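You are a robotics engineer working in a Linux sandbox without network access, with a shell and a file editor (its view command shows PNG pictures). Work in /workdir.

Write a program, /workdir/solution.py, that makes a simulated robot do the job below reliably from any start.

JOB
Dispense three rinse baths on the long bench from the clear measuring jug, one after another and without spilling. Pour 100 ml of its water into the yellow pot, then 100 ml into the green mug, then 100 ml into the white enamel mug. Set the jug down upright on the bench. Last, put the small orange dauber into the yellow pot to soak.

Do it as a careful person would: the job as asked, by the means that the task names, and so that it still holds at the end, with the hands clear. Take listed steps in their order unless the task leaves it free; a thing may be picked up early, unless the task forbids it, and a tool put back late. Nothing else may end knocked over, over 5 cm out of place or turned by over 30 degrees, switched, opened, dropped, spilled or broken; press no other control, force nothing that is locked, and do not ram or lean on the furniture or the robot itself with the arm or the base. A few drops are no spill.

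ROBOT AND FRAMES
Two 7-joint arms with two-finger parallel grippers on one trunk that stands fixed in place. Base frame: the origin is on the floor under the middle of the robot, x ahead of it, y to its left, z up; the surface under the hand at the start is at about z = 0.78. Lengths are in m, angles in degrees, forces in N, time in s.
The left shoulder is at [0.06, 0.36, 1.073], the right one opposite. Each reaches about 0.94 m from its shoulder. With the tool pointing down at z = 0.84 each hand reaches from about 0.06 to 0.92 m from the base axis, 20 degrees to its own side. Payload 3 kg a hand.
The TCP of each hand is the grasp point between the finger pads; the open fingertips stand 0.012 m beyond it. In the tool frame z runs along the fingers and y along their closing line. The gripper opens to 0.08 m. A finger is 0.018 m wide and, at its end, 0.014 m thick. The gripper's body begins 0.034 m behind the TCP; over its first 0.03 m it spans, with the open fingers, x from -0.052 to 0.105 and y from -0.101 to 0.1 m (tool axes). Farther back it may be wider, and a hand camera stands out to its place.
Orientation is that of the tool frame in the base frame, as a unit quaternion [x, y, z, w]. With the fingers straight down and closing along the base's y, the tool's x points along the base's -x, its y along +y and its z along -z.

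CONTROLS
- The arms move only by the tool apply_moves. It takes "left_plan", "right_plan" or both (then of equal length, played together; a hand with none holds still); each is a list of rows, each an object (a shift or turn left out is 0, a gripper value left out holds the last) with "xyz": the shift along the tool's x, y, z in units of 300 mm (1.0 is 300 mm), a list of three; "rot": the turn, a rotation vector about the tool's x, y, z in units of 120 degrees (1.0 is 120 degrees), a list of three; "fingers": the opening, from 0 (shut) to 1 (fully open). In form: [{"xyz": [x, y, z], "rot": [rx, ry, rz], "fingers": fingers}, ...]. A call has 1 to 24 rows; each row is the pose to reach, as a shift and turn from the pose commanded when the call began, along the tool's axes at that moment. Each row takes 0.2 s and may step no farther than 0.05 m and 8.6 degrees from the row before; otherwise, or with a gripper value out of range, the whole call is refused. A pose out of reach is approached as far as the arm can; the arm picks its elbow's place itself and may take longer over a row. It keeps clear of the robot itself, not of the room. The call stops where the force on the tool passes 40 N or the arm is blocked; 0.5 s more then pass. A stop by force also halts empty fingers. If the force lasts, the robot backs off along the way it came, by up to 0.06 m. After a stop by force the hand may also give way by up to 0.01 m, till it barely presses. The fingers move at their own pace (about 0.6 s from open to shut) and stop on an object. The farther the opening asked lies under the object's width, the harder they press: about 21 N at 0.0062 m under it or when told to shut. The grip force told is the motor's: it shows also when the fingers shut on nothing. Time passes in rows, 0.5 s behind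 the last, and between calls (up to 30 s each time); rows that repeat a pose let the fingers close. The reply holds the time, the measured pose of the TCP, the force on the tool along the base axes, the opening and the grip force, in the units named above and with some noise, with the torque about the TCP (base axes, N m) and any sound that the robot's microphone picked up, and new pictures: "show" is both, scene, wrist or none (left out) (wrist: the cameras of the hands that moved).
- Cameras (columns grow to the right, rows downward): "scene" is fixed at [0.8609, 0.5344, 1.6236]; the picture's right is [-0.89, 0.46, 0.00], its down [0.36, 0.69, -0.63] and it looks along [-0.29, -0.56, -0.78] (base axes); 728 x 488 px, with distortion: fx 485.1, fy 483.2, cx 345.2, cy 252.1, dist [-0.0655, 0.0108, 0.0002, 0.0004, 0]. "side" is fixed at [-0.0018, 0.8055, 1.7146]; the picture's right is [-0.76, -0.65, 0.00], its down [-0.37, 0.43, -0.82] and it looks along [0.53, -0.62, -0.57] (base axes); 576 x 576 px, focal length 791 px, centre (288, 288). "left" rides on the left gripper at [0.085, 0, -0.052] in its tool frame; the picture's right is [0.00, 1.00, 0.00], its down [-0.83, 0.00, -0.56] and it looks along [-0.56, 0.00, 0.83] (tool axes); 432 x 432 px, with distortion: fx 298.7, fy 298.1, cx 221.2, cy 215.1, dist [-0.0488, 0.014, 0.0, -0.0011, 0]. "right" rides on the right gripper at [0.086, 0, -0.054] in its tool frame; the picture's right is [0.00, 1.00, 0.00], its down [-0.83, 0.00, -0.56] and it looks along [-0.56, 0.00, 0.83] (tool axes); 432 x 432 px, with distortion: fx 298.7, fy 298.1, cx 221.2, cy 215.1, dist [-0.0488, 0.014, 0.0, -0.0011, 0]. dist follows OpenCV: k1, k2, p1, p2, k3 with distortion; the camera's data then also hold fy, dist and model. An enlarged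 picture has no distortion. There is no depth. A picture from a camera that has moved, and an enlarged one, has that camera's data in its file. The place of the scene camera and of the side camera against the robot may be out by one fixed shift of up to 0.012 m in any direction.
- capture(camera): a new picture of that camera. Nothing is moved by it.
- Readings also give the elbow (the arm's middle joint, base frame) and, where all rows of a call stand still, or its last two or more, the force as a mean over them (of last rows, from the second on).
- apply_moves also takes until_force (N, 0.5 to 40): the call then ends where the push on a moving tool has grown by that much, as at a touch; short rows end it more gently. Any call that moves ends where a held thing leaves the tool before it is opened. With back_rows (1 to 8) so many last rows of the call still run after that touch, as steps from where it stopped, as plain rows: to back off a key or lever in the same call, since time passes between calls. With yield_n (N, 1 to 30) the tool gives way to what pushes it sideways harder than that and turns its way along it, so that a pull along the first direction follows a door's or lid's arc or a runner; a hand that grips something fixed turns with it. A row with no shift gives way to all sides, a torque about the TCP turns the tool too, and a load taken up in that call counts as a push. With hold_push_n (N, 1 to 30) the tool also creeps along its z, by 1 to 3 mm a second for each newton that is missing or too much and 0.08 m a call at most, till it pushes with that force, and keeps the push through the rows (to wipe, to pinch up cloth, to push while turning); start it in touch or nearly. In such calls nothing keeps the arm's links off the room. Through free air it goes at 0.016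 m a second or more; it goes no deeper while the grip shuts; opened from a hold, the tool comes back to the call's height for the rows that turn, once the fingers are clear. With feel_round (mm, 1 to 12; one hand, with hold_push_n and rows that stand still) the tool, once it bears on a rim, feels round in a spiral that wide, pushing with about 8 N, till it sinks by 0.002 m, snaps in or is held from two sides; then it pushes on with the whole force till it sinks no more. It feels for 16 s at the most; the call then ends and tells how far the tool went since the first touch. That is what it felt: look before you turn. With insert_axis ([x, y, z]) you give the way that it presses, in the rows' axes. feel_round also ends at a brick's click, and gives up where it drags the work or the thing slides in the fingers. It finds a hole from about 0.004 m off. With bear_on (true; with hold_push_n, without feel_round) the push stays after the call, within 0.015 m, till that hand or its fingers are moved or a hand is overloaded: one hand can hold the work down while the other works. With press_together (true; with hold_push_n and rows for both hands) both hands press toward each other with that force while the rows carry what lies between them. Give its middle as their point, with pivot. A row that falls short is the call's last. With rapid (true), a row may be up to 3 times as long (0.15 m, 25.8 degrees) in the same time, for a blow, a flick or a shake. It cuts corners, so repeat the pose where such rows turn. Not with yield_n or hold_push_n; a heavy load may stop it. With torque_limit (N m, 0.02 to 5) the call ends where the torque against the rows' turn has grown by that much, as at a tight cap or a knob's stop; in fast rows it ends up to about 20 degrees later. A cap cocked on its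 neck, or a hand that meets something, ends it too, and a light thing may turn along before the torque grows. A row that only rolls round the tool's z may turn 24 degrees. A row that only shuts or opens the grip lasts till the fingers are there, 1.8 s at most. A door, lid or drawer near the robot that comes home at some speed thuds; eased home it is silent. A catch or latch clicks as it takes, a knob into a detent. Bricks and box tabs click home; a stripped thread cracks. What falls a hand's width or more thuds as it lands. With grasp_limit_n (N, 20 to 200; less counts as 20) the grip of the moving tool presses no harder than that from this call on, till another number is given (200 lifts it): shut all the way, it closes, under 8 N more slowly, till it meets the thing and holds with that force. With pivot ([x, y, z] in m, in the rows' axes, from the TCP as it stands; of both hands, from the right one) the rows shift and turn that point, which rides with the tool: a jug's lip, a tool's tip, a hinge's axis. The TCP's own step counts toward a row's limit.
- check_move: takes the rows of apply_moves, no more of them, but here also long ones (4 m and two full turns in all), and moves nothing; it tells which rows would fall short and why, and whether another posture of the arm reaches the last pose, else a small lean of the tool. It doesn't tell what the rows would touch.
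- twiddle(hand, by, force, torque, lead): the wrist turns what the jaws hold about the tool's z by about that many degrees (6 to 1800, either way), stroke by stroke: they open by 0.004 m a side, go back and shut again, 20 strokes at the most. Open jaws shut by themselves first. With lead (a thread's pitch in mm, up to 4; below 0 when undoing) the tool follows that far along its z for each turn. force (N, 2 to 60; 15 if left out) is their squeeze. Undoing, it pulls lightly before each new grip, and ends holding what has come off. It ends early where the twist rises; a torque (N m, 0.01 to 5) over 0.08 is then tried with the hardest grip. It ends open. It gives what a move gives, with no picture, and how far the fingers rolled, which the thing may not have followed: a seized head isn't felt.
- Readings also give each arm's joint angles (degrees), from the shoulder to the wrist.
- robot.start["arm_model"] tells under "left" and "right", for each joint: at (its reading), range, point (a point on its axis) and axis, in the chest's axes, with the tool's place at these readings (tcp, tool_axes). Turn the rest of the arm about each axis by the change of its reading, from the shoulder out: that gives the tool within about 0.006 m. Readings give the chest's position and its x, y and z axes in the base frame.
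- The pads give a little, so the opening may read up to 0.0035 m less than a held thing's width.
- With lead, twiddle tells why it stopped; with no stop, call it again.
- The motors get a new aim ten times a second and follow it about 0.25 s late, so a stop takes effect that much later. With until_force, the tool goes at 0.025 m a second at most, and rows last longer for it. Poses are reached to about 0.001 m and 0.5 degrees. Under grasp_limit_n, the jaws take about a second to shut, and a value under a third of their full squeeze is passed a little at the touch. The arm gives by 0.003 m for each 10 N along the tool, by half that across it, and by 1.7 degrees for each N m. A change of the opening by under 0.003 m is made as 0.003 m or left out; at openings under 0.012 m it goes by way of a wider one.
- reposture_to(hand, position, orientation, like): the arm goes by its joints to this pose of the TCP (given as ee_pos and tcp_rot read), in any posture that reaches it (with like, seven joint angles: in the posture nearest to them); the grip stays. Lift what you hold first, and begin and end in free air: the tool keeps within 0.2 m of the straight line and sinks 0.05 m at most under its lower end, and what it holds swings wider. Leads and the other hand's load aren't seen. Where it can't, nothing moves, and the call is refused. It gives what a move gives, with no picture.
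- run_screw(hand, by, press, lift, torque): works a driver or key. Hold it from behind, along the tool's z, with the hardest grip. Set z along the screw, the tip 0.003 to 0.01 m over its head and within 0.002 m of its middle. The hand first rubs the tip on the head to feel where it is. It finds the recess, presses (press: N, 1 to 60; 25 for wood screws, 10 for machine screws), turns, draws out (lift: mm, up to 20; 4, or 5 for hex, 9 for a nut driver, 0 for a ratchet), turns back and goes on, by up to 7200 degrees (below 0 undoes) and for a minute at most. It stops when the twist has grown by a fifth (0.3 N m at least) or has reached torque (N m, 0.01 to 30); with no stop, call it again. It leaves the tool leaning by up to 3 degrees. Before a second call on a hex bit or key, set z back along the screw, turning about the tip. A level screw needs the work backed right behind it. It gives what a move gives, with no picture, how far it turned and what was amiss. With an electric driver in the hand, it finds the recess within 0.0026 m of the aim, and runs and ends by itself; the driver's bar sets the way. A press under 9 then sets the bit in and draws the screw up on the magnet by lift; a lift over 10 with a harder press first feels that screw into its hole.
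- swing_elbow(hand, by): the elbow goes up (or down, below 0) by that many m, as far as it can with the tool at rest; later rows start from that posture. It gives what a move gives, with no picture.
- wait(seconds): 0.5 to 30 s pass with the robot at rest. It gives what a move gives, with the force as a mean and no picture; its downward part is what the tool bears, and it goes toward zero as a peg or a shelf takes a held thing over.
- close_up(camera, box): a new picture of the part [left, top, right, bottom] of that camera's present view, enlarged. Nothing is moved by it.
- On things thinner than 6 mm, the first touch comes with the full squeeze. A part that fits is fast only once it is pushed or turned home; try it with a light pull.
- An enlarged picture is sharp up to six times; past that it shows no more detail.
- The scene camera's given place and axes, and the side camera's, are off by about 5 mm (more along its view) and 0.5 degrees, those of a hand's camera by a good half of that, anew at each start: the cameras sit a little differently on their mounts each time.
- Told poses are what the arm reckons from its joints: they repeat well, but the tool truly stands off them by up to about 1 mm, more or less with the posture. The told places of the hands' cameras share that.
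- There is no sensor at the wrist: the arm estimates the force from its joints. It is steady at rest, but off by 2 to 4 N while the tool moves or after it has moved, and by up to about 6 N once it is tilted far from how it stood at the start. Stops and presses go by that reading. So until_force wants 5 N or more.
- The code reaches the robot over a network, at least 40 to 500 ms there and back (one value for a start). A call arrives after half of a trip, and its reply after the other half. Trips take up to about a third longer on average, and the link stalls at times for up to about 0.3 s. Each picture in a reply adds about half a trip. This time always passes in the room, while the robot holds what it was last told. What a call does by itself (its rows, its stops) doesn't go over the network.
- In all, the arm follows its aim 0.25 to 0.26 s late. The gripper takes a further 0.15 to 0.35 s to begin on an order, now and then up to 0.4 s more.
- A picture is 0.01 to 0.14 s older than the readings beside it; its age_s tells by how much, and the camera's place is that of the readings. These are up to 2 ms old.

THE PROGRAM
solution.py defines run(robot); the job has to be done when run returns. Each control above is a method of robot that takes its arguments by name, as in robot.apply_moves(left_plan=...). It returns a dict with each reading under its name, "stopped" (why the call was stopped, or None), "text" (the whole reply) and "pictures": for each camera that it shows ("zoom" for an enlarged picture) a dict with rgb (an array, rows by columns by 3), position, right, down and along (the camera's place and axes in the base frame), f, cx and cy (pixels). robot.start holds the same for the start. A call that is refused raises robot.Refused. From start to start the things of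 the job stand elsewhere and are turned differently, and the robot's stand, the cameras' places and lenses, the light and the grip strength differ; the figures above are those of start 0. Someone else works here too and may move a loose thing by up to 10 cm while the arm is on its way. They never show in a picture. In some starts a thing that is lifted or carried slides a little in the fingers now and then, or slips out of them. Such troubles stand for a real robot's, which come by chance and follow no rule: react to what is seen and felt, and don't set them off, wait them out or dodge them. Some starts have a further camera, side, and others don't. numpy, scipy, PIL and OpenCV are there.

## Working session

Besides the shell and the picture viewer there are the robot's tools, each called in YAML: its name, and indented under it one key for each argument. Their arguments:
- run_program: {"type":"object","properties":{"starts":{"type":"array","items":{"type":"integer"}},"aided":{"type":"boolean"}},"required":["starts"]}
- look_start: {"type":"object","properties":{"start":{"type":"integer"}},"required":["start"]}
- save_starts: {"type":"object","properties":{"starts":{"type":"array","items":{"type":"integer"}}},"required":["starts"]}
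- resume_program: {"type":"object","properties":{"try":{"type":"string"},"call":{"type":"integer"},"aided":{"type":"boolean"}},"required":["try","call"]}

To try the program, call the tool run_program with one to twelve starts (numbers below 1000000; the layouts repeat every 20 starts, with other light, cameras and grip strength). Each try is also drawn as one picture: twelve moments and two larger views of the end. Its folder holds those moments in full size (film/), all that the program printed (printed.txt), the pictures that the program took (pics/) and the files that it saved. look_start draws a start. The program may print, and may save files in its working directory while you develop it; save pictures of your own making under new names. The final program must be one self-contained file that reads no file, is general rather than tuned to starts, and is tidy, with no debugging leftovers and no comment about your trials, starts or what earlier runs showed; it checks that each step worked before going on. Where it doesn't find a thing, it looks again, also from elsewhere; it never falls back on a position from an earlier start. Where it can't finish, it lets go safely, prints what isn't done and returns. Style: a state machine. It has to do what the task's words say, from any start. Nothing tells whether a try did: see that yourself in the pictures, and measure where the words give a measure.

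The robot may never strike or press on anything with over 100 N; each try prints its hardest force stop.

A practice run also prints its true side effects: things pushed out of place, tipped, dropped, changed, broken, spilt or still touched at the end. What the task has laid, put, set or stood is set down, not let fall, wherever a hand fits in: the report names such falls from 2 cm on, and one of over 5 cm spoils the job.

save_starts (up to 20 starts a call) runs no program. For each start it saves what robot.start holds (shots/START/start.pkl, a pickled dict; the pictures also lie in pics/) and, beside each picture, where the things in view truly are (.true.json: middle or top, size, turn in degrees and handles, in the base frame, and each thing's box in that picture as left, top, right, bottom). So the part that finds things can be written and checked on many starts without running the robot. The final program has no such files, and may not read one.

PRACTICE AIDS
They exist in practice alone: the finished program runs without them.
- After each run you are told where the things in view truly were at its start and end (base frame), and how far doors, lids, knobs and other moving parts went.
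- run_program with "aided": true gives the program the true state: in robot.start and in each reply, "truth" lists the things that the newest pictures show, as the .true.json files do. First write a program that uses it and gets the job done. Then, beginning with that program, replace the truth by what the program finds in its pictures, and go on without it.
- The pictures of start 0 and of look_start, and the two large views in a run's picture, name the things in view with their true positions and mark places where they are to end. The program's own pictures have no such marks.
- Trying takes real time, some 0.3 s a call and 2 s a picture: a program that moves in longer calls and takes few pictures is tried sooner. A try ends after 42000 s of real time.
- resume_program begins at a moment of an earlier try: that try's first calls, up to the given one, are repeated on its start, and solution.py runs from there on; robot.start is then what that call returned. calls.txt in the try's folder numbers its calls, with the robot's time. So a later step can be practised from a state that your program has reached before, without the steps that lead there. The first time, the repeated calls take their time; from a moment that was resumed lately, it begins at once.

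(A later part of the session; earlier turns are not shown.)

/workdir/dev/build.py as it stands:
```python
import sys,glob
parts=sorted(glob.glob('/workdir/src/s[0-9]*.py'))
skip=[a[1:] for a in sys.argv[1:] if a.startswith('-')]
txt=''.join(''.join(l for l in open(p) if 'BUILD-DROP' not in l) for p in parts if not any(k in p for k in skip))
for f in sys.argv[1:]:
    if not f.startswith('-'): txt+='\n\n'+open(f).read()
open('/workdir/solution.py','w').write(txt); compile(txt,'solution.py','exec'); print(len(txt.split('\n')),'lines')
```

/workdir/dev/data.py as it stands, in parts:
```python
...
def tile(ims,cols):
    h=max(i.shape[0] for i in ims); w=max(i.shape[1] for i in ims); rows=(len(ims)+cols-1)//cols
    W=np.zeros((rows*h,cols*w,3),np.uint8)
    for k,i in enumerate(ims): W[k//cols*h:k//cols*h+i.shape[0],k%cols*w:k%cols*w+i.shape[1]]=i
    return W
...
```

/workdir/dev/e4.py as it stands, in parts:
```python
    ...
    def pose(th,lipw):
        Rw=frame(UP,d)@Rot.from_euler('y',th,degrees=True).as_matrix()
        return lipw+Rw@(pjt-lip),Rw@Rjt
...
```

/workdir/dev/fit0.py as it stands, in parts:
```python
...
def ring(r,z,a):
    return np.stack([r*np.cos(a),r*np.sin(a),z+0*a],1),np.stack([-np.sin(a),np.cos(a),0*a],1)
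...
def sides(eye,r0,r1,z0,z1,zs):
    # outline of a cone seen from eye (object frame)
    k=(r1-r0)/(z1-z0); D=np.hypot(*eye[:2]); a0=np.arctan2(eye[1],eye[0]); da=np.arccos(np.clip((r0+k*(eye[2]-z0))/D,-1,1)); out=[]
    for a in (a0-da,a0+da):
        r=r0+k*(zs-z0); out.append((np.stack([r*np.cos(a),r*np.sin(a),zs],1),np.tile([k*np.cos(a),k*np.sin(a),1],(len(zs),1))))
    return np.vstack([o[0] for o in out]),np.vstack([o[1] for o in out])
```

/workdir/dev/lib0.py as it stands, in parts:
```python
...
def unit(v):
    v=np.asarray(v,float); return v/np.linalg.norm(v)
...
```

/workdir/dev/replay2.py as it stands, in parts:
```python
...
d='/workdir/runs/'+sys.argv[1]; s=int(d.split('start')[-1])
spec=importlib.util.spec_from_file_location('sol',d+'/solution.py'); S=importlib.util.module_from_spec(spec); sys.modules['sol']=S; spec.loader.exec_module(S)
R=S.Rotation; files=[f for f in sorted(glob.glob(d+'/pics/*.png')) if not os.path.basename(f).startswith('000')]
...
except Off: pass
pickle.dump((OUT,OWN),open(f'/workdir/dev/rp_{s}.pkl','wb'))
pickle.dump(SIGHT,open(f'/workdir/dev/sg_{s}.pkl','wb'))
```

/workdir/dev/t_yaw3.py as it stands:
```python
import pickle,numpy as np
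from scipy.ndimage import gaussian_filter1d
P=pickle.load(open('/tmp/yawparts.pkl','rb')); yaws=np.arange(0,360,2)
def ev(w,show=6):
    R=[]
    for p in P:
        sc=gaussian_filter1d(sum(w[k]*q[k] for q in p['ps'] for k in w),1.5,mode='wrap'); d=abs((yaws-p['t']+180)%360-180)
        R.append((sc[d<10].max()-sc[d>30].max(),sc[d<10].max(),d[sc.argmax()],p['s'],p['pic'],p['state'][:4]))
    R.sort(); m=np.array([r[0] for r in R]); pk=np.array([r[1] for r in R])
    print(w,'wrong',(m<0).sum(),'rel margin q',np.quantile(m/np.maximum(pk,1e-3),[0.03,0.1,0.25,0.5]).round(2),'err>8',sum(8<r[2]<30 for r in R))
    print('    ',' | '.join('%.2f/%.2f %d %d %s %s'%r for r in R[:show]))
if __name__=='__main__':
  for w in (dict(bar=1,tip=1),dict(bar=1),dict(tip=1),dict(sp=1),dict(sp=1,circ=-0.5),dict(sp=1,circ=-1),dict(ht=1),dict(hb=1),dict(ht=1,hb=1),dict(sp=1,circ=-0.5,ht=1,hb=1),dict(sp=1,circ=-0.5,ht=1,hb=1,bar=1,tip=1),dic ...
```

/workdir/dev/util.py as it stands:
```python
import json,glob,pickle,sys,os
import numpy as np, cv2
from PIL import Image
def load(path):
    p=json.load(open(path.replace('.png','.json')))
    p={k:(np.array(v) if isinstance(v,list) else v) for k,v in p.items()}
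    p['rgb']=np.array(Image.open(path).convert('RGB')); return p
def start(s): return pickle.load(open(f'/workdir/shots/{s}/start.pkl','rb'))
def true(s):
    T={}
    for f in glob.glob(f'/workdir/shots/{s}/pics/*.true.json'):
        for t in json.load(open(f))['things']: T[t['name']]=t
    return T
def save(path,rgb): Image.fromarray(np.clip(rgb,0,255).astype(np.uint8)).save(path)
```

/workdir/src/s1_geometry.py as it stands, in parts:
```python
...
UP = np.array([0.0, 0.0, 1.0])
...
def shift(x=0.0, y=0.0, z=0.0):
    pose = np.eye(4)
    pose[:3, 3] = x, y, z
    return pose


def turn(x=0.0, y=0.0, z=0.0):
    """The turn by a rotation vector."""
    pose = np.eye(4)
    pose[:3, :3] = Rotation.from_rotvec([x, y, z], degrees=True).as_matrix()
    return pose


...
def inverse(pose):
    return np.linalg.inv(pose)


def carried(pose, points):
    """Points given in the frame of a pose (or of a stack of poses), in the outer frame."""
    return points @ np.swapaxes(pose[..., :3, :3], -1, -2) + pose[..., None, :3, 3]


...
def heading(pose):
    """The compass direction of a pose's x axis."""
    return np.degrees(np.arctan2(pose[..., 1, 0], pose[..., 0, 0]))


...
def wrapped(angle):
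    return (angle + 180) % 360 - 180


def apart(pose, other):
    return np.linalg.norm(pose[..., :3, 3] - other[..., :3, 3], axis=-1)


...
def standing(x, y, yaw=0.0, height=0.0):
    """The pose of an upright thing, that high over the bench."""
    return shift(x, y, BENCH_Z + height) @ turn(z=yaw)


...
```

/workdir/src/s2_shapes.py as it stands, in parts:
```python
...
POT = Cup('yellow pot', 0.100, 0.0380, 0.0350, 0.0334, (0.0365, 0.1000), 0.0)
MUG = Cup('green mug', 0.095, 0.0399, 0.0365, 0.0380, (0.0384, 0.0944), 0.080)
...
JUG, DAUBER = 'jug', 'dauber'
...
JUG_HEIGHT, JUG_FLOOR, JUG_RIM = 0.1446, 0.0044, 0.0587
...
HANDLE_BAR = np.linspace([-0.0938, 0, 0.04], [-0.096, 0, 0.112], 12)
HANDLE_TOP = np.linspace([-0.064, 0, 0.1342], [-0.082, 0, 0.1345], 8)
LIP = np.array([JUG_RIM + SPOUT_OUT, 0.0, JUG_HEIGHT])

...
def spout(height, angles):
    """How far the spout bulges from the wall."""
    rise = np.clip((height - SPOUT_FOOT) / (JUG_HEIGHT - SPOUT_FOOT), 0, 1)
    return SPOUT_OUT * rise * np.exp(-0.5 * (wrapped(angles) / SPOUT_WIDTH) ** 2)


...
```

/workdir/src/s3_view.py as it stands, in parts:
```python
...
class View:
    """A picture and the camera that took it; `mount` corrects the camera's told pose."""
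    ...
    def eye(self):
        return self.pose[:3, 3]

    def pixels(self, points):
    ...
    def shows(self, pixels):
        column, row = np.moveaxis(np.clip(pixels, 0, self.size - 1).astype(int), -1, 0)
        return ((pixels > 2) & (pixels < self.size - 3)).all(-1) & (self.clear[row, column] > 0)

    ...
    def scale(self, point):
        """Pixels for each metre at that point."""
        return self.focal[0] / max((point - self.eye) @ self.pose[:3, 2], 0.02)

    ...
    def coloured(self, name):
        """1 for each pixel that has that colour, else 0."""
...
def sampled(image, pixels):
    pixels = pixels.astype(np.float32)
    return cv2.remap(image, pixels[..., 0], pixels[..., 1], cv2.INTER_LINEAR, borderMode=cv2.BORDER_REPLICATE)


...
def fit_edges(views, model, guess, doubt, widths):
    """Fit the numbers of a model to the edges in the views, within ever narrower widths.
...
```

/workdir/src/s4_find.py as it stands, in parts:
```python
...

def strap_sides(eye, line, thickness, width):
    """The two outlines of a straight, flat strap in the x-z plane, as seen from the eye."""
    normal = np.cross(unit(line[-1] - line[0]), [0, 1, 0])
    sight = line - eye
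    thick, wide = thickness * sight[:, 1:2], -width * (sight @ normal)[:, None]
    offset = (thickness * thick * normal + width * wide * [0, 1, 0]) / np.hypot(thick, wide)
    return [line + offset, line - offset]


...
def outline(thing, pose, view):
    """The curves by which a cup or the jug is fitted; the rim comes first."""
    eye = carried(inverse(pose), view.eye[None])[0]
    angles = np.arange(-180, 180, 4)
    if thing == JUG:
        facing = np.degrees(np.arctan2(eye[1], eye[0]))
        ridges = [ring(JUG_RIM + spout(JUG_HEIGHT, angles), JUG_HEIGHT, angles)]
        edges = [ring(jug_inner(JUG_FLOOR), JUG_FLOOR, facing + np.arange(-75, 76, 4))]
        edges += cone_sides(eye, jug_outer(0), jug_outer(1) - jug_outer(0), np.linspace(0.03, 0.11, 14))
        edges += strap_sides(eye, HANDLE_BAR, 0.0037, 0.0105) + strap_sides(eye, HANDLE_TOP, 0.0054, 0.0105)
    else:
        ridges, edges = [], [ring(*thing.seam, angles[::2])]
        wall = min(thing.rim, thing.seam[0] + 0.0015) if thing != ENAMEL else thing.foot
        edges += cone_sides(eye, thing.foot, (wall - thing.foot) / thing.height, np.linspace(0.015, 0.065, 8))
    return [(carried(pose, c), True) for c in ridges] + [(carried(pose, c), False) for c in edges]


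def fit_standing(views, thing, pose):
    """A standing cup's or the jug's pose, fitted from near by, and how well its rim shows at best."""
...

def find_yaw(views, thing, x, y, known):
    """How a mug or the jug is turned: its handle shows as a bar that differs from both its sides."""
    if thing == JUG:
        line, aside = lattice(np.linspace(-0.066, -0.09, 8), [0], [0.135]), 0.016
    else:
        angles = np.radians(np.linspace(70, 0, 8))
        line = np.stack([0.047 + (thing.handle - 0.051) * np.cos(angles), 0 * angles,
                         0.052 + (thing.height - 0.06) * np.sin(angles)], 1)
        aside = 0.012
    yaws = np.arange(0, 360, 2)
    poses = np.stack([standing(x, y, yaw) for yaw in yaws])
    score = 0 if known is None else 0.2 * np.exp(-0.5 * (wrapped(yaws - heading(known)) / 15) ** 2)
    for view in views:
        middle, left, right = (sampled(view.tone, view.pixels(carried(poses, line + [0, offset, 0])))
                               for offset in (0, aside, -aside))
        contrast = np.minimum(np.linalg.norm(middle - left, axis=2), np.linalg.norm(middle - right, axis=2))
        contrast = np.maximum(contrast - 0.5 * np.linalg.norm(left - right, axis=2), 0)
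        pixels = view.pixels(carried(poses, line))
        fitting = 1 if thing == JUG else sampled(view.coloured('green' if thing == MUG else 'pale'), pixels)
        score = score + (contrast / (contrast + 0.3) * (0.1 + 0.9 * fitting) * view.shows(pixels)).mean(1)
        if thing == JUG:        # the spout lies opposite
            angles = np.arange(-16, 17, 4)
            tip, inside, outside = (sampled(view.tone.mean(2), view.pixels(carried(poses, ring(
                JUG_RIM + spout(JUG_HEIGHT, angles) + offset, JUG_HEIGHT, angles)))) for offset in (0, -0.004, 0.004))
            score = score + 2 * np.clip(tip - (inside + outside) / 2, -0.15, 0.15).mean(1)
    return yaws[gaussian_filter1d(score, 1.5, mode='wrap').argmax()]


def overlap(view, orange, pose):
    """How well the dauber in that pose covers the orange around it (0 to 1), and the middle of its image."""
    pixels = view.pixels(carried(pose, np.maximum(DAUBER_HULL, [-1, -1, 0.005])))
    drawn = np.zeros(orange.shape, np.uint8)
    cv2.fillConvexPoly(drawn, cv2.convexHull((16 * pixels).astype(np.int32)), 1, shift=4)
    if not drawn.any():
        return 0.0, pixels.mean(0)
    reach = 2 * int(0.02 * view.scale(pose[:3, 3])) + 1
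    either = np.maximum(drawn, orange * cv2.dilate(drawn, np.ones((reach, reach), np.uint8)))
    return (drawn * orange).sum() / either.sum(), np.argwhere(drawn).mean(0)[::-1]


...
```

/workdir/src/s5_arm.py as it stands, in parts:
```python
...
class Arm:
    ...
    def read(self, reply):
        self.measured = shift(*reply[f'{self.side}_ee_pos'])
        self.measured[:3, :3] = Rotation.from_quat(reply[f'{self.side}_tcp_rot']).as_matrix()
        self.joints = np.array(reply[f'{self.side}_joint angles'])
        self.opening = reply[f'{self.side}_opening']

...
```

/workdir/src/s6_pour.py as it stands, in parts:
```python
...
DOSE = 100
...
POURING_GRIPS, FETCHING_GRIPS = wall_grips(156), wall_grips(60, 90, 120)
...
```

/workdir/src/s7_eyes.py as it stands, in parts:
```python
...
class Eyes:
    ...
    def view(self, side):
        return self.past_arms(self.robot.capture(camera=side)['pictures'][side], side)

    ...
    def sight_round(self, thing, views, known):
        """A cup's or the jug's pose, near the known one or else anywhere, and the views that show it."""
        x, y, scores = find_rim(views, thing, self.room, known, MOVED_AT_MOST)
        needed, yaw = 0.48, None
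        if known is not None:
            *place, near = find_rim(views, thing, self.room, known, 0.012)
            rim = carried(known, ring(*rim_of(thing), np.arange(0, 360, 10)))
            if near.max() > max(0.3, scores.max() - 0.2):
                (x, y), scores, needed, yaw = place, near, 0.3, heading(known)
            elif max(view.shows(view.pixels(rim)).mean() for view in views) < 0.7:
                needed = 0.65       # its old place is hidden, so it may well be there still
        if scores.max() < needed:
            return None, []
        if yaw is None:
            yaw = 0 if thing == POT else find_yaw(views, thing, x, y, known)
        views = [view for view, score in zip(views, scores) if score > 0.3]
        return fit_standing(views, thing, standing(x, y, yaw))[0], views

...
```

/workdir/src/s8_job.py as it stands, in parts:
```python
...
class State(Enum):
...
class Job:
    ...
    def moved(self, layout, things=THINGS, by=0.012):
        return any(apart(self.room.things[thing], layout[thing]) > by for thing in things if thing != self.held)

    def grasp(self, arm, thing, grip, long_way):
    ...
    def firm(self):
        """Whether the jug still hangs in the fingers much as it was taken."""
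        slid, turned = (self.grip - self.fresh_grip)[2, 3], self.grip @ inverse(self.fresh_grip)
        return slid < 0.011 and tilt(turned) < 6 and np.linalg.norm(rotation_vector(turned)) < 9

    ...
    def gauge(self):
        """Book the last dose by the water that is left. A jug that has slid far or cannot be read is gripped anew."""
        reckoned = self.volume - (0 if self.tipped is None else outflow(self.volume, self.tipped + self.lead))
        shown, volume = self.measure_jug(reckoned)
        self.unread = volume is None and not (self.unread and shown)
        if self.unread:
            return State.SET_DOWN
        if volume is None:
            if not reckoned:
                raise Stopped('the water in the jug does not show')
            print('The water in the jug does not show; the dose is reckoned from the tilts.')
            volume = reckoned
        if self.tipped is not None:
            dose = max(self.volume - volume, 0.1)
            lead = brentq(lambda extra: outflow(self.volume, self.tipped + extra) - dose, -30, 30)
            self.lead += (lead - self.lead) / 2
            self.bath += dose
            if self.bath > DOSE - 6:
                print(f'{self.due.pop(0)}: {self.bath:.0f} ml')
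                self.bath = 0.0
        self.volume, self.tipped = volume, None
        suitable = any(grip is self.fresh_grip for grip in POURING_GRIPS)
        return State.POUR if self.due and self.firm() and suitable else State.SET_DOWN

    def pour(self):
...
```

```bash
cd /workdir/dev; cat > t_yaw4.py <<'E'
from t_yaw3 import *
w=dict(sp=1,circ=-0.5,ht=1,hb=1,bar=1,tip=1)
for p in P:
    if p['s']==115:
        sc=gaussian_filter1d(sum(w[k]*q[k] for q in p['ps'] for k in w),1.5,mode='wrap'); d=abs((yaws-p['t']+180)%360-180)
        print(p['pic'],p['state'],yaws[sc.argmax()],sc.max().round(2),'at117',sc[54:63].max().round(2),'other',sc[d>30].max().round(2))
for w in (dict(sp=1,circ=-0.7,ht=1,hb=0.7,bar=1),dict(sp=1,circ=-0.7,ht=1,hb=1,bar=1),dict(sp=1,circ=-0.7,ht=1,hb=1),dict(sp=1,circ=-0.7,ht=1,hb=1,tip=1),dict(sp=1,circ=-0.7,ht=1,hb=1,tip=1,bar=1),dict(sp=1,circ=-0.5,ht=1,hb=1,bar=1)): ev(w,8)
E
python3 t_yaw4.py; cat > t_yaw5.py <<'E'
from data import *
from s4_find import *
np.set_printoptions(suppress=True,linewidth=200,precision=2)
R=[]
for f in sorted(glob.glob('rp_*.pkl')):
    s=int(f[3:-4])
    for r in pickle.load(open(f,'rb'))[0]:
        if r['out'][0] is None: continue
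        v=View(load(r['file']),r['mount']); v.clear=r['clear']; pose=r['tool']@inverse(r['out'][0])
        n,sup=fit_edges([v],lambda n,view:outline(JUG,shift(*n[:3])@pose@turn(z=n[3]),view),np.zeros(4),[0.002,0.002,0.001,2],[0.001,0.0007,0.0005])
        sh=[v.shows(v.pixels(c)).mean() for c,_ in outline(JUG,pose,v)]
        R.append((sup[0,4:6].mean(),s,r['file'][-12:-9],r['state'],sup[0,4:],np.array(sh[4:])))
R.sort(key=lambda r:r[0]); print(len(R))
for r in R[:22]+[r for r in R if r[1]==115]: print(*r[1:])
E
python3 t_yaw5.py
```

```text
011 survey 2 5.5 at117 -0.6 other -0.39
028 take_jug 0 4.28 at117 -1.01 other 0.24
033 take_jug 0 3.47 at117 -0.47 other 0.67
059 survey 2 6.02 at117 -0.9 other -0.38
072 take_jug 2 4.42 at117 -0.87 other 0.57
076 take_jug 2 3.44 at117 -0.39 other 0.78
155 set_down 0 5.03 at117 -1.2 other 0.47
162 take_jug 0 4.89 at117 -0.2 other 0.78
167 take_jug 0 3.19 at117 0.02 other 0.44
196 survey 0 3.21 at117 -0.35 other 0.3
208 take_jug 358 3.45 at117 -1.27 other 0.68
212 take_jug 358 3.02 at117 -0.72 other 1.21
{'sp': 1, 'circ': -0.7, 'ht': 1, 'hb': 0.7, 'bar': 1} wrong 2 rel margin q [0.26 0.68 0.81 0.91] err>8 2
     -0.27/0.59 71 105 192 soak | -0.21/1.17 92 153 074 take | 0.01/0.60 8 105 196 soak | 0.10/0.63 9 105 207 chec | 0.24/1.29 1 133 074 take | 0.32/1.01 1 112 035 fetc | 0.82/1.47 2 116 034 fetc | 1.01/1.83 2 105 178 take
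{'sp': 1, 'circ': -0.7, 'ht': 1, 'hb': 1, 'bar': 1} wrong 3 rel margin q [0.23 0.68 0.81 0.9 ] err>8 1
     -0.31/0.59 71 105 192 soak | -0.07/1.55 92 153 074 take | -0.03/0.60 140 105 196 soak | 0.00/0.63 9 105 207 chec | 0.27/1.16 1 112 035 fetc | 0.37/1.66 1 133 074 take | 0.87/1.65 2 116 034 fetc | 1.23/1.78 0 117 209 soak
{'sp': 1, 'circ': -0.7, 'ht': 1, 'hb': 1} wrong 0 rel margin q [0.29 0.69 0.81 0.92] err>8 3
     0.00/0.63 9 105 207 chec | 0.06/0.60 8 105 196 soak | 0.08/0.59 8 105 192 soak | 0.17/1.31 0 153 074 take | 0.21/0.63 1 112 035 fetc | 0.29/1.21 1 133 074 take | 0.93/1.70 0 105 178 take | 1.13/1.57 0 104 246 soak
{'sp': 1, 'circ': -0.7, 'ht': 1, 'hb': 1, 'tip': 1} wrong 0 rel margin q [0.45 0.74 0.82 0.94] err>8 0
     0.14/0.76 5 105 207 chec | 0.22/0.72 4 105 192 soak | 0.27/0.77 4 105 196 soak | 0.29/1.33 0 153 074 take | 0.36/0.66 1 112 035 fetc | 0.42/1.21 1 133 074 take | 1.11/1.85 0 105 178 take | 1.23/1.64 0 106 176 chec
{'sp': 1, 'circ': -0.7, 'ht': 1, 'hb': 1, 'tip': 1, 'bar': 1} wrong 1 rel margin q [0.32 0.73 0.83 0.92] err>8 0
     -0.18/0.72 71 105 192 soak | 0.06/1.57 0 153 074 take | 0.14/0.76 5 105 207 chec | 0.19/0.77 4 105 196 soak | 0.41/1.20 1 112 035 fetc | 0.51/1.66 1 133 074 take | 1.02/1.78 2 116 034 fetc | 1.39/1.89 0 117 209 soak
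{'sp': 1, 'circ': -0.5, 'ht': 1, 'hb': 1, 'bar': 1} wrong 3 rel margin q [0.19 0.66 0.75 0.86] err>8 0
     -0.30/0.60 71 105 192 soak | -0.19/0.60 140 105 196 soak | -0.03/1.63 92 153 074 take | 0.06/1.19 1 112 035 fetc | 0.12/0.64 7 105 207 chec | 0.33/1.66 1 133 074 take | 0.77/1.57 2 116 034 fetc | 1.11/1.76 0 117 209 soak
187
103 106 gauge [0. 0. 0. 0.] [0. 0. 0. 0.]
133 043 fetch_jug [0.01 0.03 0.   0.  ] [0.67 0.58 0.   0.  ]
115 226 gauge [0.09 0.   0.   0.  ] [0.92 0.   0.   0.  ]
110 043 take_jug [0.02 0.09 0.   0.49] [1. 1. 0. 1.]
110 105 gauge [0.1  0.01 0.45 0.  ] [1.   1.   0.62 0.  ]
110 096 take_jug [0.01 0.19 0.   0.  ] [0.92 0.92 0.   0.  ]
102 164 gauge [0.   0.23 0.   0.  ] [0.  0.5 0.  0. ]
102 082 take_jug [0.1  0.13 0.   0.  ] [1. 1. 0. 0.]
104 193 pour [0.   0.25 0.   0.  ] [0.   0.75 0.   0.  ]
104 169 pour [0.   0.31 0.   0.  ] [0.   0.92 0.   0.  ]
115 220 take_jug [0.2  0.12 0.   0.  ] [1. 1. 0. 0.]
102 150 pour [0.21 0.14 0.   0.  ] [0.67 0.42 0.   0.  ]
115 234 pour [0.22 0.14 0.   0.  ] [0.58 0.67 0.   0.  ]
102 102 pour [0.24 0.14 0.   0.14] [0.67 0.92 0.   0.88]
112 044 fetch_jug [0.28 0.13 0.   0.  ] [1. 1. 0. 0.]
115 127 pour [0.17 0.26 0.   0.  ] [0.75 0.83 0.   0.  ]
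102 118 gauge [0.07 0.38 0.   0.  ] [0.17 0.67 0.   0.  ]
109 124 pour [0.27 0.19 0.   0.21] [0.58 1.   0.   0.38]
102 127 pour [0.27 0.22 0.   0.22] [0.67 0.92 0.   0.88]
116 043 fetch_jug [0.05 0.45 0.   0.  ] [1. 1. 0. 0.]
104 102 pour [0.18 0.32 0.   0.14] [1. 1. 0. 1.]
153 043 fetch_jug [0.12 0.39 0.   0.  ] [0.5  0.58 0.   0.  ]
115 226 gauge [0.09 0.   0.   0.  ] [0.92 0.   0.   0.  ]
115 220 take_jug [0.2  0.12 0.   0.  ] [1. 1. 0. 0.]
115 234 pour [0.22 0.14 0.   0.  ] [0.58 0.67 0.   0.  ]
115 127 pour [0.17 0.26 0.   0.  ] [0.75 0.83 0.   0.  ]
115 084 take_jug [0.03 0.73 0.   0.  ] [1. 1. 0. 0.]
115 096 gauge [0.28 0.67 0.   0.  ] [1.   0.92 0.   0.  ]
115 141 gauge [0.46 0.8  0.   0.  ] [0.83 0.75 0.   0.  ]
115 119 gauge [0.59 0.81 0.   0.  ] [0.92 0.83 0.   0.  ]
115 104 pour [0.7 0.7 0.  0. ] [0.75 0.75 0.   0.  ]
115 091 gauge [0.68 0.76 0.   0.  ] [0.92 0.83 0.   0.  ]
```

```bash
cd /workdir/dev; cat ed.py; python3 - <<'E'
from ed import sub
t=open('../src/s4_find.py').read()
a=t.index('def find_yaw('); b=t.index('def overlap(')
new='''def mug_turn_scores(view, mug, poses):
    """For each pose of a mug, how well its handle shows there: as a bar that differs from both its sides."""
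    angles = np.radians(np.linspace(70, 0, 8))
    line = np.stack([0.047 + (mug.handle - 0.051) * np.cos(angles), 0 * angles,
                     0.052 + (mug.height - 0.06) * np.sin(angles)], 1)
    middle, left, right = (sampled(view.tone, view.pixels(carried(poses, line + [0, offset, 0])))
                           for offset in (0, 0.012, -0.012))
    contrast = np.minimum(np.linalg.norm(middle - left, axis=2), np.linalg.norm(middle - right, axis=2))
    contrast = np.maximum(contrast - 0.5 * np.linalg.norm(left - right, axis=2), 0)
    pixels = view.pixels(carried(poses, line))
    fitting = sampled(view.coloured('green' if mug == MUG else 'pale'), pixels)
    return (contrast / (contrast + 0.3) * (0.1 + 0.9 * fitting) * view.shows(pixels)).mean(1)


def jug_turn_scores(view, poses):
    """For each pose of the jug, how well lines run along its handle and its spout, and not across the spout."""
    dy, dx = np.gradient(view.tone, axis=(0, 1))
    blur = max(0.0012 * view.scale(poses[0, :3, 3] + JUG_HEIGHT * UP), 0.8)
    *doubled, power = (cv2.GaussianBlur(part.sum(2), (0, 0), blur)
                       for part in (dy * dy - dx * dx, -2 * dx * dy, dx * dx + dy * dy))
    lines = np.dstack(doubled) / (power + 0.025 ** 2)[..., None]

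    def lined(curve):
        pixels = view.pixels(carried(poses, curve))
        step = np.gradient(pixels, axis=1)
        angle, found = 2 * np.arctan2(step[..., 1], step[..., 0]), sampled(lines, pixels)
        return ((found[..., 0] * np.cos(angle) + found[..., 1] * np.sin(angle)) * view.shows(pixels)).mean(1)

    def lip(angles, offset=0.0):
        return ring(JUG_RIM + spout(JUG_HEIGHT, angles) + offset, JUG_HEIGHT, angles)

    score = lined(lip(np.arange(-20, 21, 2.5))) - 0.7 * lined(ring(JUG_RIM, JUG_HEIGHT, np.arange(-12, 13, 2.5)))
    eyes = carried(inverse(poses), view.eye[None])
    for line, thickness in HANDLE_STRAPS:
        score += sum(map(lined, strap_sides(eyes, line, thickness))) / 2
    tip, inside, outside = (sampled(view.tone.mean(2), view.pixels(carried(poses, lip(np.arange(-16, 17, 4), offset))))
                            for offset in (0, -0.004, 0.004))
    return score + 2 * np.clip(tip - (inside + outside) / 2, -0.15, 0.15).mean(1)


def find_yaw(views, thing, x, y, known):
    """How a mug or the jug is turned; where the views leave it open, as it was known."""
    yaws = np.arange(0, 360, 2)
    poses = np.stack([standing(x, y, yaw) for yaw in yaws])
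    score = sum(jug_turn_scores(view, poses) if thing == JUG else mug_turn_scores(view, thing, poses) for view in views)
    if known is not None:
        score += (0.8 if thing == JUG else 0.2) * np.exp(-0.5 * (wrapped(yaws - heading(known)) / 15) ** 2)
    return yaws[gaussian_filter1d(score, 1.5, mode='wrap').argmax()]


'''
open('../src/s4_find.py','w').write(t[:a]+new+t[b:])
t=open('../src/s4_find.py').read()
t=t.replace('''def strap_sides(eye, line, thickness, width):
    """The two outlines of a straight, flat strap in the x-z plane, as seen from the eye."""
    normal = np.cross(unit(line[-1] - line[0]), [0, 1, 0])
    sight = line - eye
    thick, wide = thickness * sight[:, 1:2], -width * (sight @ normal)[:, None]
    offset = (thickness * thick * normal + width * wide * [0, 1, 0]) / np.hypot(thick, wide)
''','''def strap_sides(eye, line, thickness):
    """The two outlines of a straight part of the jug's handle, as seen from the eye (or from each of several)."""
    normal = np.cross(unit(line[-1] - line[0]), [0, 1, 0])
    sight = line - eye
    thick, wide = thickness * sight[..., 1:2], -HANDLE_SIDE * (sight @ normal)[..., None]
    offset = (thickness * thick * normal + HANDLE_SIDE * wide * [0, 1, 0]) / np.hypot(thick, wide)
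''')
t=t.replace("""        edges += strap_sides(eye, HANDLE_BAR, 0.0037, 0.0105) + strap_sides(eye, HANDLE_TOP, 0.0054, 0.0105)
""","""        edges += [side for strap in HANDLE_STRAPS for side in strap_sides(eye, *strap)]
""")
open('../src/s4_find.py','w').write(t)
t=open('../src/s2_shapes.py').read()
t=t.replace("LIP = np.array(","HANDLE_STRAPS = (HANDLE_BAR, 0.0037), (HANDLE_TOP, 0.0054)      # each with half its thickness\nHANDLE_SIDE = 0.0105\nLIP = np.array(")
open('../src/s2_shapes.py','w').write(t)
t=open('../src/s7_eyes.py').read()
t=t.replace("""        if yaw is None:
            yaw = 0 if thing == POT else find_yaw(views, thing, x, y, known)
""","""        if yaw is None or thing == JUG:
            yaw = 0 if thing == POT else find_yaw(views, thing, x, y, self.room.things.get(thing))
""")
open('../src/s7_eyes.py','w').write(t)
t=open('../src/s8_job.py').read()
t=t.replace("""        return any(apart(self.room.things[thing], layout[thing]) > by for thing in things if thing != self.held)
""","""        \"\"\"Whether one of the things is no longer where, or turned as, the layout has it.\"\"\"
        return any(apart(self.room.things[thing] @ spot, layout[thing] @ spot) > by
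                   for thing in things if thing != self.held for spot in (shift(), shift(0.03)))
""")
t=t.replace("""        if self.tipped is not None:
            dose = max(self.volume - volume, 0.1)
""","""        missed = self.tipped is not None and self.volume - volume < DOSE - self.bath - 60
        if self.tipped is not None:
            dose = max(self.volume - volume, 0.1)
""")
t=t.replace("""        suitable = any(grip is self.fresh_grip for grip in POURING_GRIPS)
        return State.POUR if self.due and self.firm() and suitable else State.SET_DOWN
""","""        suitable = self.firm() and not missed and any(grip is self.fresh_grip for grip in POURING_GRIPS)
        return State.POUR if self.due and suitable else State.SET_DOWN
""")
t=t.replace('''        """Book the last dose by the water that is left. A jug that has slid far or cannot be read is gripped anew."""
''','''        """Book the last dose by the water that is left.

        The jug is gripped anew if it has slid far, cannot be read, or gave far less than it should have.
        """
''')
open('../src/s8_job.py','w').write(t)
E
cat > t_yaw6.py <<'E'
from data import *
from s4_find import *
import time
C=pickle.load(open('/tmp/yawcases.pkl','rb')); E=[]; t0=time.process_time()
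for c in C:
    K=standing(c['x'],c['y'],c['t']); e=[wrapped(find_yaw(c['views'],JUG,c['x'],c['y'],k)-c['t']) for k in (None,K,K@turn(z=117),K@turn(z=180))]
    f=wrapped(heading(fit_standing(c['keep'] or c['views'],JUG,K@turn(z=e[1]))[0])-c['t']); d=min(np.linalg.norm(v.eye-K[:3,3]) for v in c['keep'] or c['views'])
    E.append(e+[f])
    if np.abs(e).max()>6 or abs(f)>3: print(c['s'],c['pic'],c['state'],np.round(e),'fit %.1f d %.2f'%(f,d))
print(np.median(np.abs(E),0),(time.process_time()-t0)/len(C)/4)
E
python3 t_yaw6.py
```

```text
def sub(p,*pairs):
    p='/workdir/src/'+p; s=open(p).read()
    for a,b in zip(pairs[::2],pairs[1::2]):
        assert a in s,a
        s=s.replace(a,b)
    open(p,'w').write(s)
def block(p,a,b,new):
    p='/workdir/src/'+p; s=open(p).read(); i=s.index(a); j=s.index(b,i) if b else len(s)
    open(p,'w').write(s[:i]+new+s[j:])
105 192 soak [  5.   5. 109.   5.] fit 1.5 d 0.86
105 196 soak [  4.   2. 102.   4.] fit 2.2 d 0.86
105 207 check [  6.   4. 138.   6.] fit 1.6 d 0.86
112 035 fetch_jug [ -1.  -1. 109.  -1.] fit -0.1 d 0.25
[0.59198205 0.58357738 0.59198205 0.59198205 0.04207849] 0.12414779285526314
```

```bash
cd /workdir; python3 dev/build.py; awk 'length>120' solution.py; cd dev; sed -e "s#d+'/solution.py'#'/workdir/solution.py'#" -e "s#/workdir/dev/rp_#/tmp/rp_#" -e "s#/workdir/dev/sg_#/tmp/sg_#" replay2.py > replay3.py
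(for r in 029_start104 029_start105 029_start106 029_start117 029_start103 027_start112; do timeout 150 python3 replay3.py $r > /tmp/rq_$r.txt 2>&1; done) & (timeout 150 python3 replay3.py 029_start115 30 142 > /tmp/rq_029_start115.txt 2>&1; for r in 029_start153 027_start119 027_start102 025_start116 025_start109; do timeout 150 python3 replay3.py $r > /tmp/rq_$r.txt 2>&1; done); wait
for f in /tmp/rq_0*.txt; do echo $f $(grep -c '   jug' $f) $(grep -c -i 'moved\|Error' $f) $(grep ' ml' $f | tr '\n' ' ') $(tail -1 $f); done; grep 'jug survey' /tmp/rq_029_start115.txt
```

```text
1601 lines
/tmp/rq_025_start109.txt 7 0 yellow pot: 99 ml green mug: 99 ml diverged at /189_zoom.png right
/tmp/rq_025_start116.txt 7 0 yellow pot: 94 ml diverged at /138_zoom.png right
/tmp/rq_027_start102.txt 7 0 yellow pot: 97 ml green mug: 101 ml diverged at 212_right.png zoom
/tmp/rq_027_start112.txt 13 0 yellow pot: 96 ml green mug: 95 ml enamel mug: 97 ml jug check ['/241_left', '242_right'] 4 (array([0.591, 0.062]), 3)
/tmp/rq_027_start119.txt 10 0 yellow pot: 102 ml green mug: 105 ml enamel mug: 97 ml jug check ['/199_left', '200_right'] -2 (array([0.702, 0.121]), -1)
/tmp/rq_029_start103.txt 7 0 diverged at 112_right.png left
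/tmp/rq_029_start104.txt 13 0 yellow pot: 97 ml green mug: 101 ml enamel mug: 101 ml jug check ['/257_left', '258_right'] -32 (array([0.776, 0. ]), -32)
/tmp/rq_029_start105.txt 10 0 yellow pot: 99 ml green mug: 97 ml enamel mug: 100 ml jug check ['/207_left', '208_right'] -58 (array([0.58 , 0.122]), -59)
/tmp/rq_029_start106.txt 10 0 yellow pot: 97 ml green mug: 95 ml enamel mug: 101 ml jug check ['/176_left', '177_right'] -32 (array([0.77 , 0.093]), -30)
/tmp/rq_029_start115.txt 10 0 diverged at 190_right.png zoom
/tmp/rq_029_start117.txt 10 0 yellow pot: 98 ml green mug: 101 ml enamel mug: 95 ml jug check ['/225_left', '226_right'] -30 (array([0.728, 0.121]), -30)
/tmp/rq_029_start153.txt 10 0 yellow pot: 94 ml diverged at 218_right.png zoom
   jug survey ['/011_left', '012_right'] False (array([0.84 , 0.103]), 1)
   jug survey ['/011_left', '012_right'] False (array([0.84 , 0.101]), 1)
   jug survey ['/059_left', '060_right'] False (array([0.825, 0.093]), 3)
```

```bash
cd /workdir/dev; python3 - <<'E'
from data import *
ims=[]
for s in (153,103,104,105,106,107,117):
    d=f'../runs/029_start{s}'
    f=sorted(glob.glob(d+'/film/*.png'))[-1]; im=np.array(Image.open(f).convert('RGB')); im=cv2.resize(im,(520,348),interpolation=cv2.INTER_AREA); im=np.clip(im*1.2,0,255).astype(np.uint8); cv2.putText(im,str(s),(5,22),0,0.8,(255,255,0),2); ims.append(im)
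save('m2.png',tile(ims,3))
E
```

```text
(no output)
```

View /workdir/dev/m2.png

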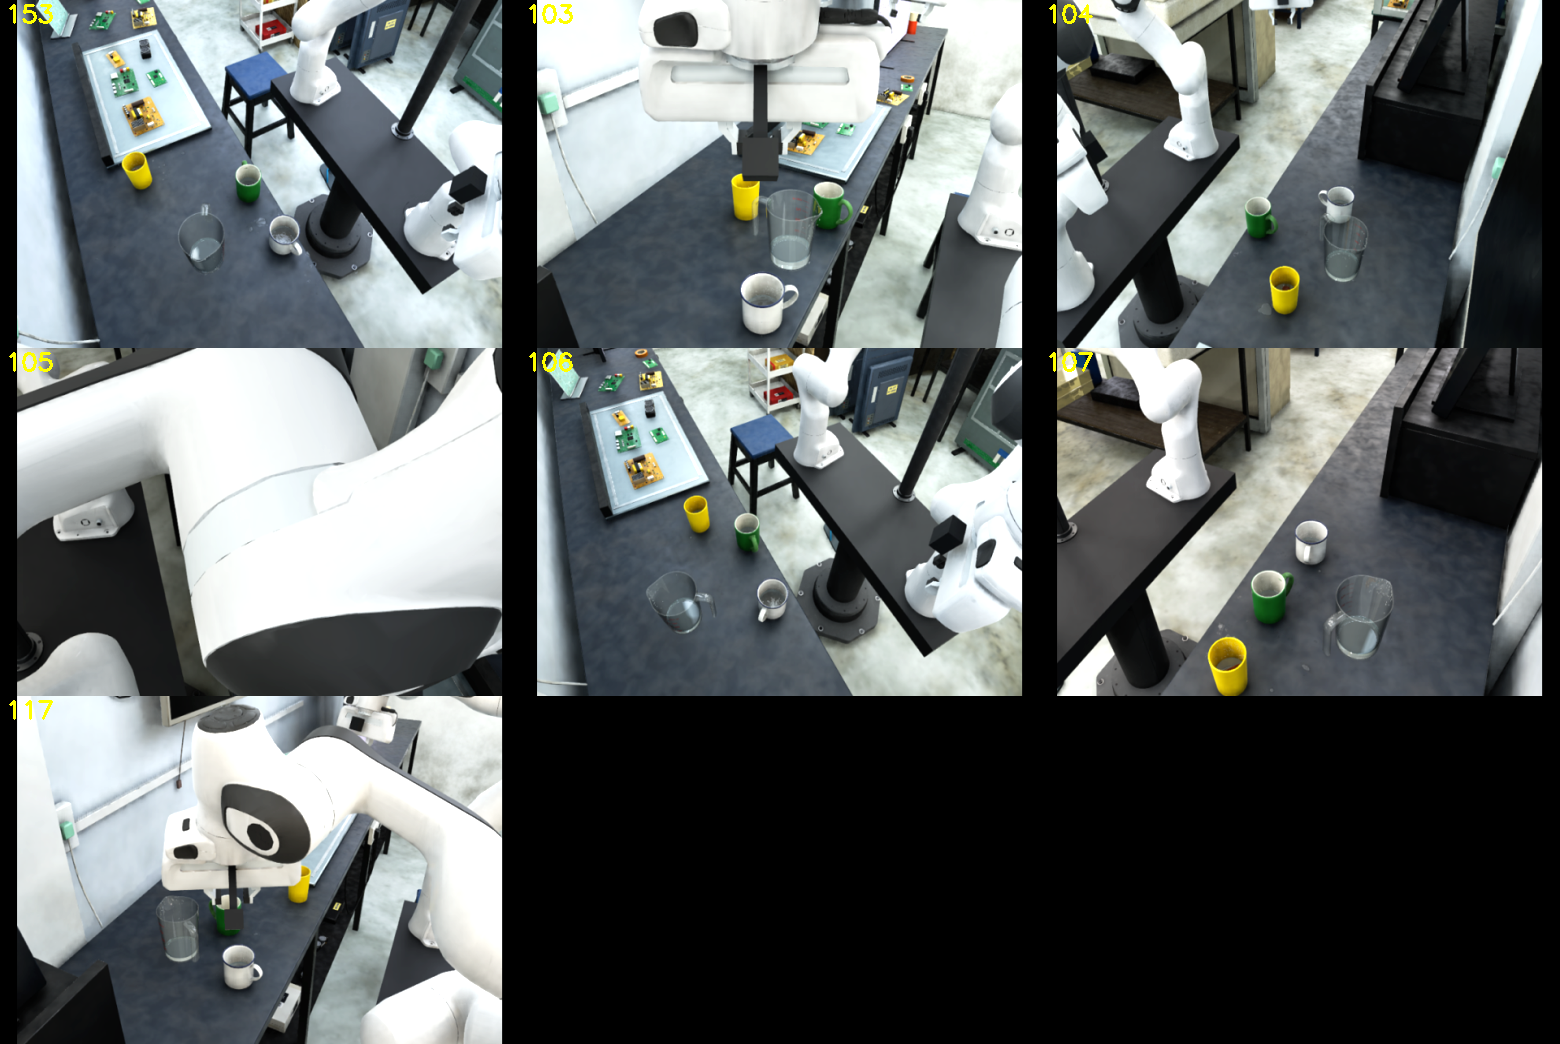

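```bash
cd /workdir; cp solution.py dev/final_v4.py; grep -n 'BUILD\|^from s[0-9]\|open(' solution.py
```

```text
(no output)
```

run_program:
  starts: [128,129,130,131,132,134,135,136,137,138]
  aided: false

```text
start 128: the simulator could not run this start; take another

start 129: the program ran to its end; ended at 446 s after 219 calls; force stops 0; side effects: none; picture: runs/032_start129/film.png
truly, at the start (base frame, m): measuring jug middle [0.812, 0.105, 0.852], turned 33.0 degrees; yellow pot middle [0.758, -0.224, 0.83], turned -48.0 degrees; mug middle [0.51, -0.069, 0.827], turned 174.0 degrees; enamel mug middle [0.55, 0.208, 0.82], turned -127.0 degrees; long bench top top [0.66, 0.05, 0.78], turned -180.0 degrees; mask dauber middle [0.836, -0.105, 0.807], turned -155.0 degrees; power board middle [0.74, -0.48, 0.813], turned -87.0 degrees
truly, at the end (base frame, m): measuring jug middle [0.694, 0.081, 0.852], turned -149.0 degrees; yellow pot middle [0.759, -0.223, 0.83], turned -48.0 degrees; mug middle [0.51, -0.069, 0.827], turned 174.0 degrees; enamel mug middle [0.55, 0.208, 0.82], turned -127.0 degrees; long bench top top [0.66, 0.05, 0.78], turned -180.0 degrees; mask dauber middle [0.762, -0.226, 0.815], turned 137.0 degrees
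yellow pot: 98 ml
green mug: 97 ml
enamel mug: 101 ml

start 130: the program ran to its end; ended at 325 s after 173 calls; force stops 0; side effects: none; picture: runs/032_start130/film.png
truly, at the start (base frame, m): measuring jug middle [0.764, 0.107, 0.852], turned -74.0 degrees; yellow pot middle [0.67, -0.162, 0.83], turned -45.0 degrees; mug middle [0.605, 0.012, 0.827], turned -6.0 degrees; enamel mug middle [0.502, 0.179, 0.82], turned -8.0 degrees; long bench top top [0.66, 0.05, 0.78], turned -180.0 degrees; mask dauber middle [0.632, -0.073, 0.807], turned 47.0 degrees
truly, at the end (base frame, m): measuring jug middle [0.763, 0.128, 0.852], turned 149.0 degrees; yellow pot middle [0.67, -0.161, 0.83], turned -45.0 degrees; mug middle [0.605, 0.012, 0.827], turned -6.0 degrees; enamel mug middle [0.502, 0.178, 0.82], turned -7.0 degrees; long bench top top [0.66, 0.05, 0.78], turned -180.0 degrees; mask dauber middle [0.67, -0.16, 0.816], turned 23.0 degrees
yellow pot: 102 ml
green mug: 98 ml
enamel mug: 96 ml

start 131: the program ran to its end; ended at 403 s after 200 calls; force stops 0; side effects: none; picture: runs/032_start131/film.png
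truly, at the start (base frame, m): measuring jug middle [0.832, -0.061, 0.852], turned 68.0 degrees; yellow pot middle [0.595, -0.242, 0.83], turned -31.0 degrees; mug middle [0.517, 0.078, 0.827], turned 113.0 degrees; enamel mug middle [0.536, 0.232, 0.82], turned 171.0 degrees; long bench top top [0.66, 0.05, 0.78], turned -180.0 degrees; mask dauber middle [0.695, -0.128, 0.807], turned 157.0 degrees; power board middle [0.74, -0.48, 0.813], turned -87.0 degrees
truly, at the end (base frame, m): measuring jug middle [0.692, 0.079, 0.852], turned -118.0 degrees; yellow pot middle [0.595, -0.242, 0.83], turned -31.0 degrees; mug middle [0.517, 0.079, 0.827], turned 114.0 degrees; enamel mug middle [0.536, 0.233, 0.82], turned 171.0 degrees; long bench top top [0.66, 0.05, 0.78], turned -180.0 degrees; mask dauber middle [0.59, -0.241, 0.814], turned 180.0 degrees
yellow pot: 96 ml
green mug: 94 ml
enamel mug: 95 ml

start 132: the program ran to its end; ended at 525 s after 248 calls; force stops 0; side effects: none; picture: runs/032_start132/film.png
truly, at the start (base frame, m): measuring jug middle [0.853, 0.205, 0.852], turned 49.0 degrees; yellow pot middle [0.77, -0.049, 0.83], turned 150.0 degrees; mug middle [0.575, -0.093, 0.827], turned 67.0 degrees; enamel mug middle [0.678, 0.139, 0.82], turned -104.0 degrees; long bench top top [0.71, 0.0, 0.78], turned 180.0 degrees; mask dauber middle [0.614, -0.201, 0.807], turned 77.0 degrees; power board middle [0.79, -0.53, 0.813], turned -87.0 degrees
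truly, at the end (base frame, m): measuring jug middle [0.582, 0.06, 0.852], turned -176.0 degrees; yellow pot middle [0.773, -0.051, 0.83], turned 148.0 degrees; mug middle [0.575, -0.093, 0.827], turned 67.0 degrees; enamel mug middle [0.678, 0.139, 0.82], turned -104.0 degrees; long bench top top [0.71, 0.0, 0.78], turned 180.0 degrees; mask dauber middle [0.771, -0.054, 0.815], turned -179.0 degrees
yellow pot: 98 ml
green mug: 100 ml
enamel mug: 98 ml

start 134: the program ran to its end; ended at 316 s after 170 calls; force stops 0; side effects: none; picture: runs/032_start134/film.png
truly, at the start (base frame, m): measuring jug middle [0.781, 0.196, 0.852], turned -137.0 degrees; yellow pot middle [0.626, -0.167, 0.83], turned 130.0 degrees; mug middle [0.681, -0.029, 0.827], turned -1.0 degrees; enamel mug middle [0.572, 0.168, 0.82], turned 30.0 degrees; long bench top top [0.66, 0.05, 0.78], turned 180.0 degrees; mask dauber middle [0.767, -0.153, 0.807], turned -161.0 degrees
truly, at the end (base frame, m): measuring jug middle [0.767, 0.133, 0.852], turned 119.0 degrees; yellow pot middle [0.626, -0.166, 0.83], turned 130.0 degrees; mug middle [0.681, -0.029, 0.827], turned -1.0 degrees; enamel mug middle [0.572, 0.168, 0.82], turned 30.0 degrees; long bench top top [0.66, 0.05, 0.78], turned 180.0 degrees; mask dauber middle [0.622, -0.169, 0.815], turned -155.0 degrees
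yellow pot: 96 ml
green mug: 98 ml
enamel mug: 95 ml

start 135: the program ran to its end; ended at 327 s after 175 calls; force stops 0; side effects: none; picture: runs/032_start135/film.png
truly, at the start (base frame, m): measuring jug middle [0.823, 0.101, 0.852], turned -179.0 degrees; yellow pot middle [0.529, -0.218, 0.83], turned -105.0 degrees; mug middle [0.561, -0.006, 0.827], turned 129.0 degrees; enamel mug middle [0.507, 0.206, 0.82], turned 34.0 degrees; long bench top top [0.66, 0.05, 0.78], turned -180.0 degrees; mask dauber middle [0.819, -0.093, 0.807], turned 5.0 degrees
truly, at the end (base frame, m): measuring jug middle [0.756, 0.12, 0.852], turned 179.0 degrees; yellow pot middle [0.529, -0.221, 0.83], turned -106.0 degrees; mug middle [0.561, -0.006, 0.827], turned 129.0 degrees; enamel mug middle [0.507, 0.206, 0.82], turned 34.0 degrees; long bench top top [0.66, 0.05, 0.78], turned -180.0 degrees; mask dauber middle [0.535, -0.219, 0.816], turned 12.0 degrees
yellow pot: 98 ml
green mug: 96 ml
enamel mug: 94 ml

start 136: the program ran to its end; ended at 418 s after 203 calls; force stops 0; side effects: none; picture: runs/032_start136/film.png
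truly, at the start (base frame, m): measuring jug middle [0.839, 0.174, 0.852], turned 55.0 degrees; yellow pot middle [0.599, -0.106, 0.83], turned -72.0 degrees; mug middle [0.813, -0.029, 0.827], turned -17.0 degrees; enamel mug middle [0.589, 0.182, 0.82], turned 100.0 degrees; long bench top top [0.66, 0.05, 0.78], turned -180.0 degrees; mask dauber middle [0.682, 0.043, 0.807], turned -89.0 degrees
truly, at the end (base frame, m): measuring jug middle [0.542, 0.029, 0.852], turned -179.0 degrees; yellow pot middle [0.6, -0.106, 0.83], turned -72.0 degrees; mug middle [0.813, -0.029, 0.827], turned -17.0 degrees; enamel mug middle [0.589, 0.182, 0.82], turned 100.0 degrees; long bench top top [0.66, 0.05, 0.78], turned -180.0 degrees; mask dauber middle [0.599, -0.104, 0.815], turned -9.0 degrees
yellow pot: 98 ml
green mug: 97 ml
enamel mug: 95 ml

start 137: the program ran to its end; ended at 524 s after 248 calls; force stops 0; side effects: none; picture: runs/032_start137/film.png
truly, at the start (base frame, m): measuring jug middle [0.756, 0.165, 0.852], turned -71.0 degrees; yellow pot middle [0.511, -0.288, 0.83], turned -49.0 degrees; mug middle [0.667, -0.035, 0.827], turned -9.0 degrees; enamel mug middle [0.51, 0.146, 0.82], turned 172.0 degrees; long bench top top [0.61, 0.0, 0.78], turned -180.0 degrees; mask dauber middle [0.597, -0.185, 0.807], turned 41.0 degrees; power board middle [0.69, -0.53, 0.813], turned -87.0 degrees
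truly, at the end (base frame, m): measuring jug middle [0.717, 0.133, 0.852], turned 119.0 degrees; yellow pot middle [0.509, -0.286, 0.83], turned -48.0 degrees; mug middle [0.667, -0.035, 0.827], turned -9.0 degrees; enamel mug middle [0.51, 0.146, 0.82], turned 172.0 degrees; long bench top top [0.61, 0.0, 0.78], turned -180.0 degrees; mask dauber middle [0.51, -0.289, 0.816], turned 25.0 degrees
yellow pot: 97 ml
green mug: 99 ml
enamel mug: 96 ml

start 138: the program ran to its end; ended at 435 s after 212 calls; force stops 0; side effects: none; picture: runs/032_start138/film.png
truly, at the start (base frame, m): measuring jug middle [0.726, 0.108, 0.852], turned -66.0 degrees; yellow pot middle [0.629, -0.126, 0.83], turned -75.0 degrees; mug middle [0.522, 0.004, 0.827], turned 122.0 degrees; enamel mug middle [0.565, 0.156, 0.82], turned -100.0 degrees; long bench top top [0.61, 0.05, 0.78], turned 180.0 degrees; mask dauber middle [0.552, -0.103, 0.807], turned 70.0 degrees
truly, at the end (base frame, m): measuring jug middle [0.708, 0.062, 0.852], turned 180.0 degrees; yellow pot middle [0.63, -0.126, 0.83], turned -75.0 degrees; mug middle [0.522, 0.004, 0.827], turned 122.0 degrees; enamel mug middle [0.565, 0.156, 0.82], turned -100.0 degrees; long bench top top [0.61, 0.05, 0.78], turned 180.0 degrees; mask dauber middle [0.629, -0.126, 0.817], turned -41.0 degrees
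yellow pot: 102 ml
green mug: 106 ml
enamel mug: 95 ml
```

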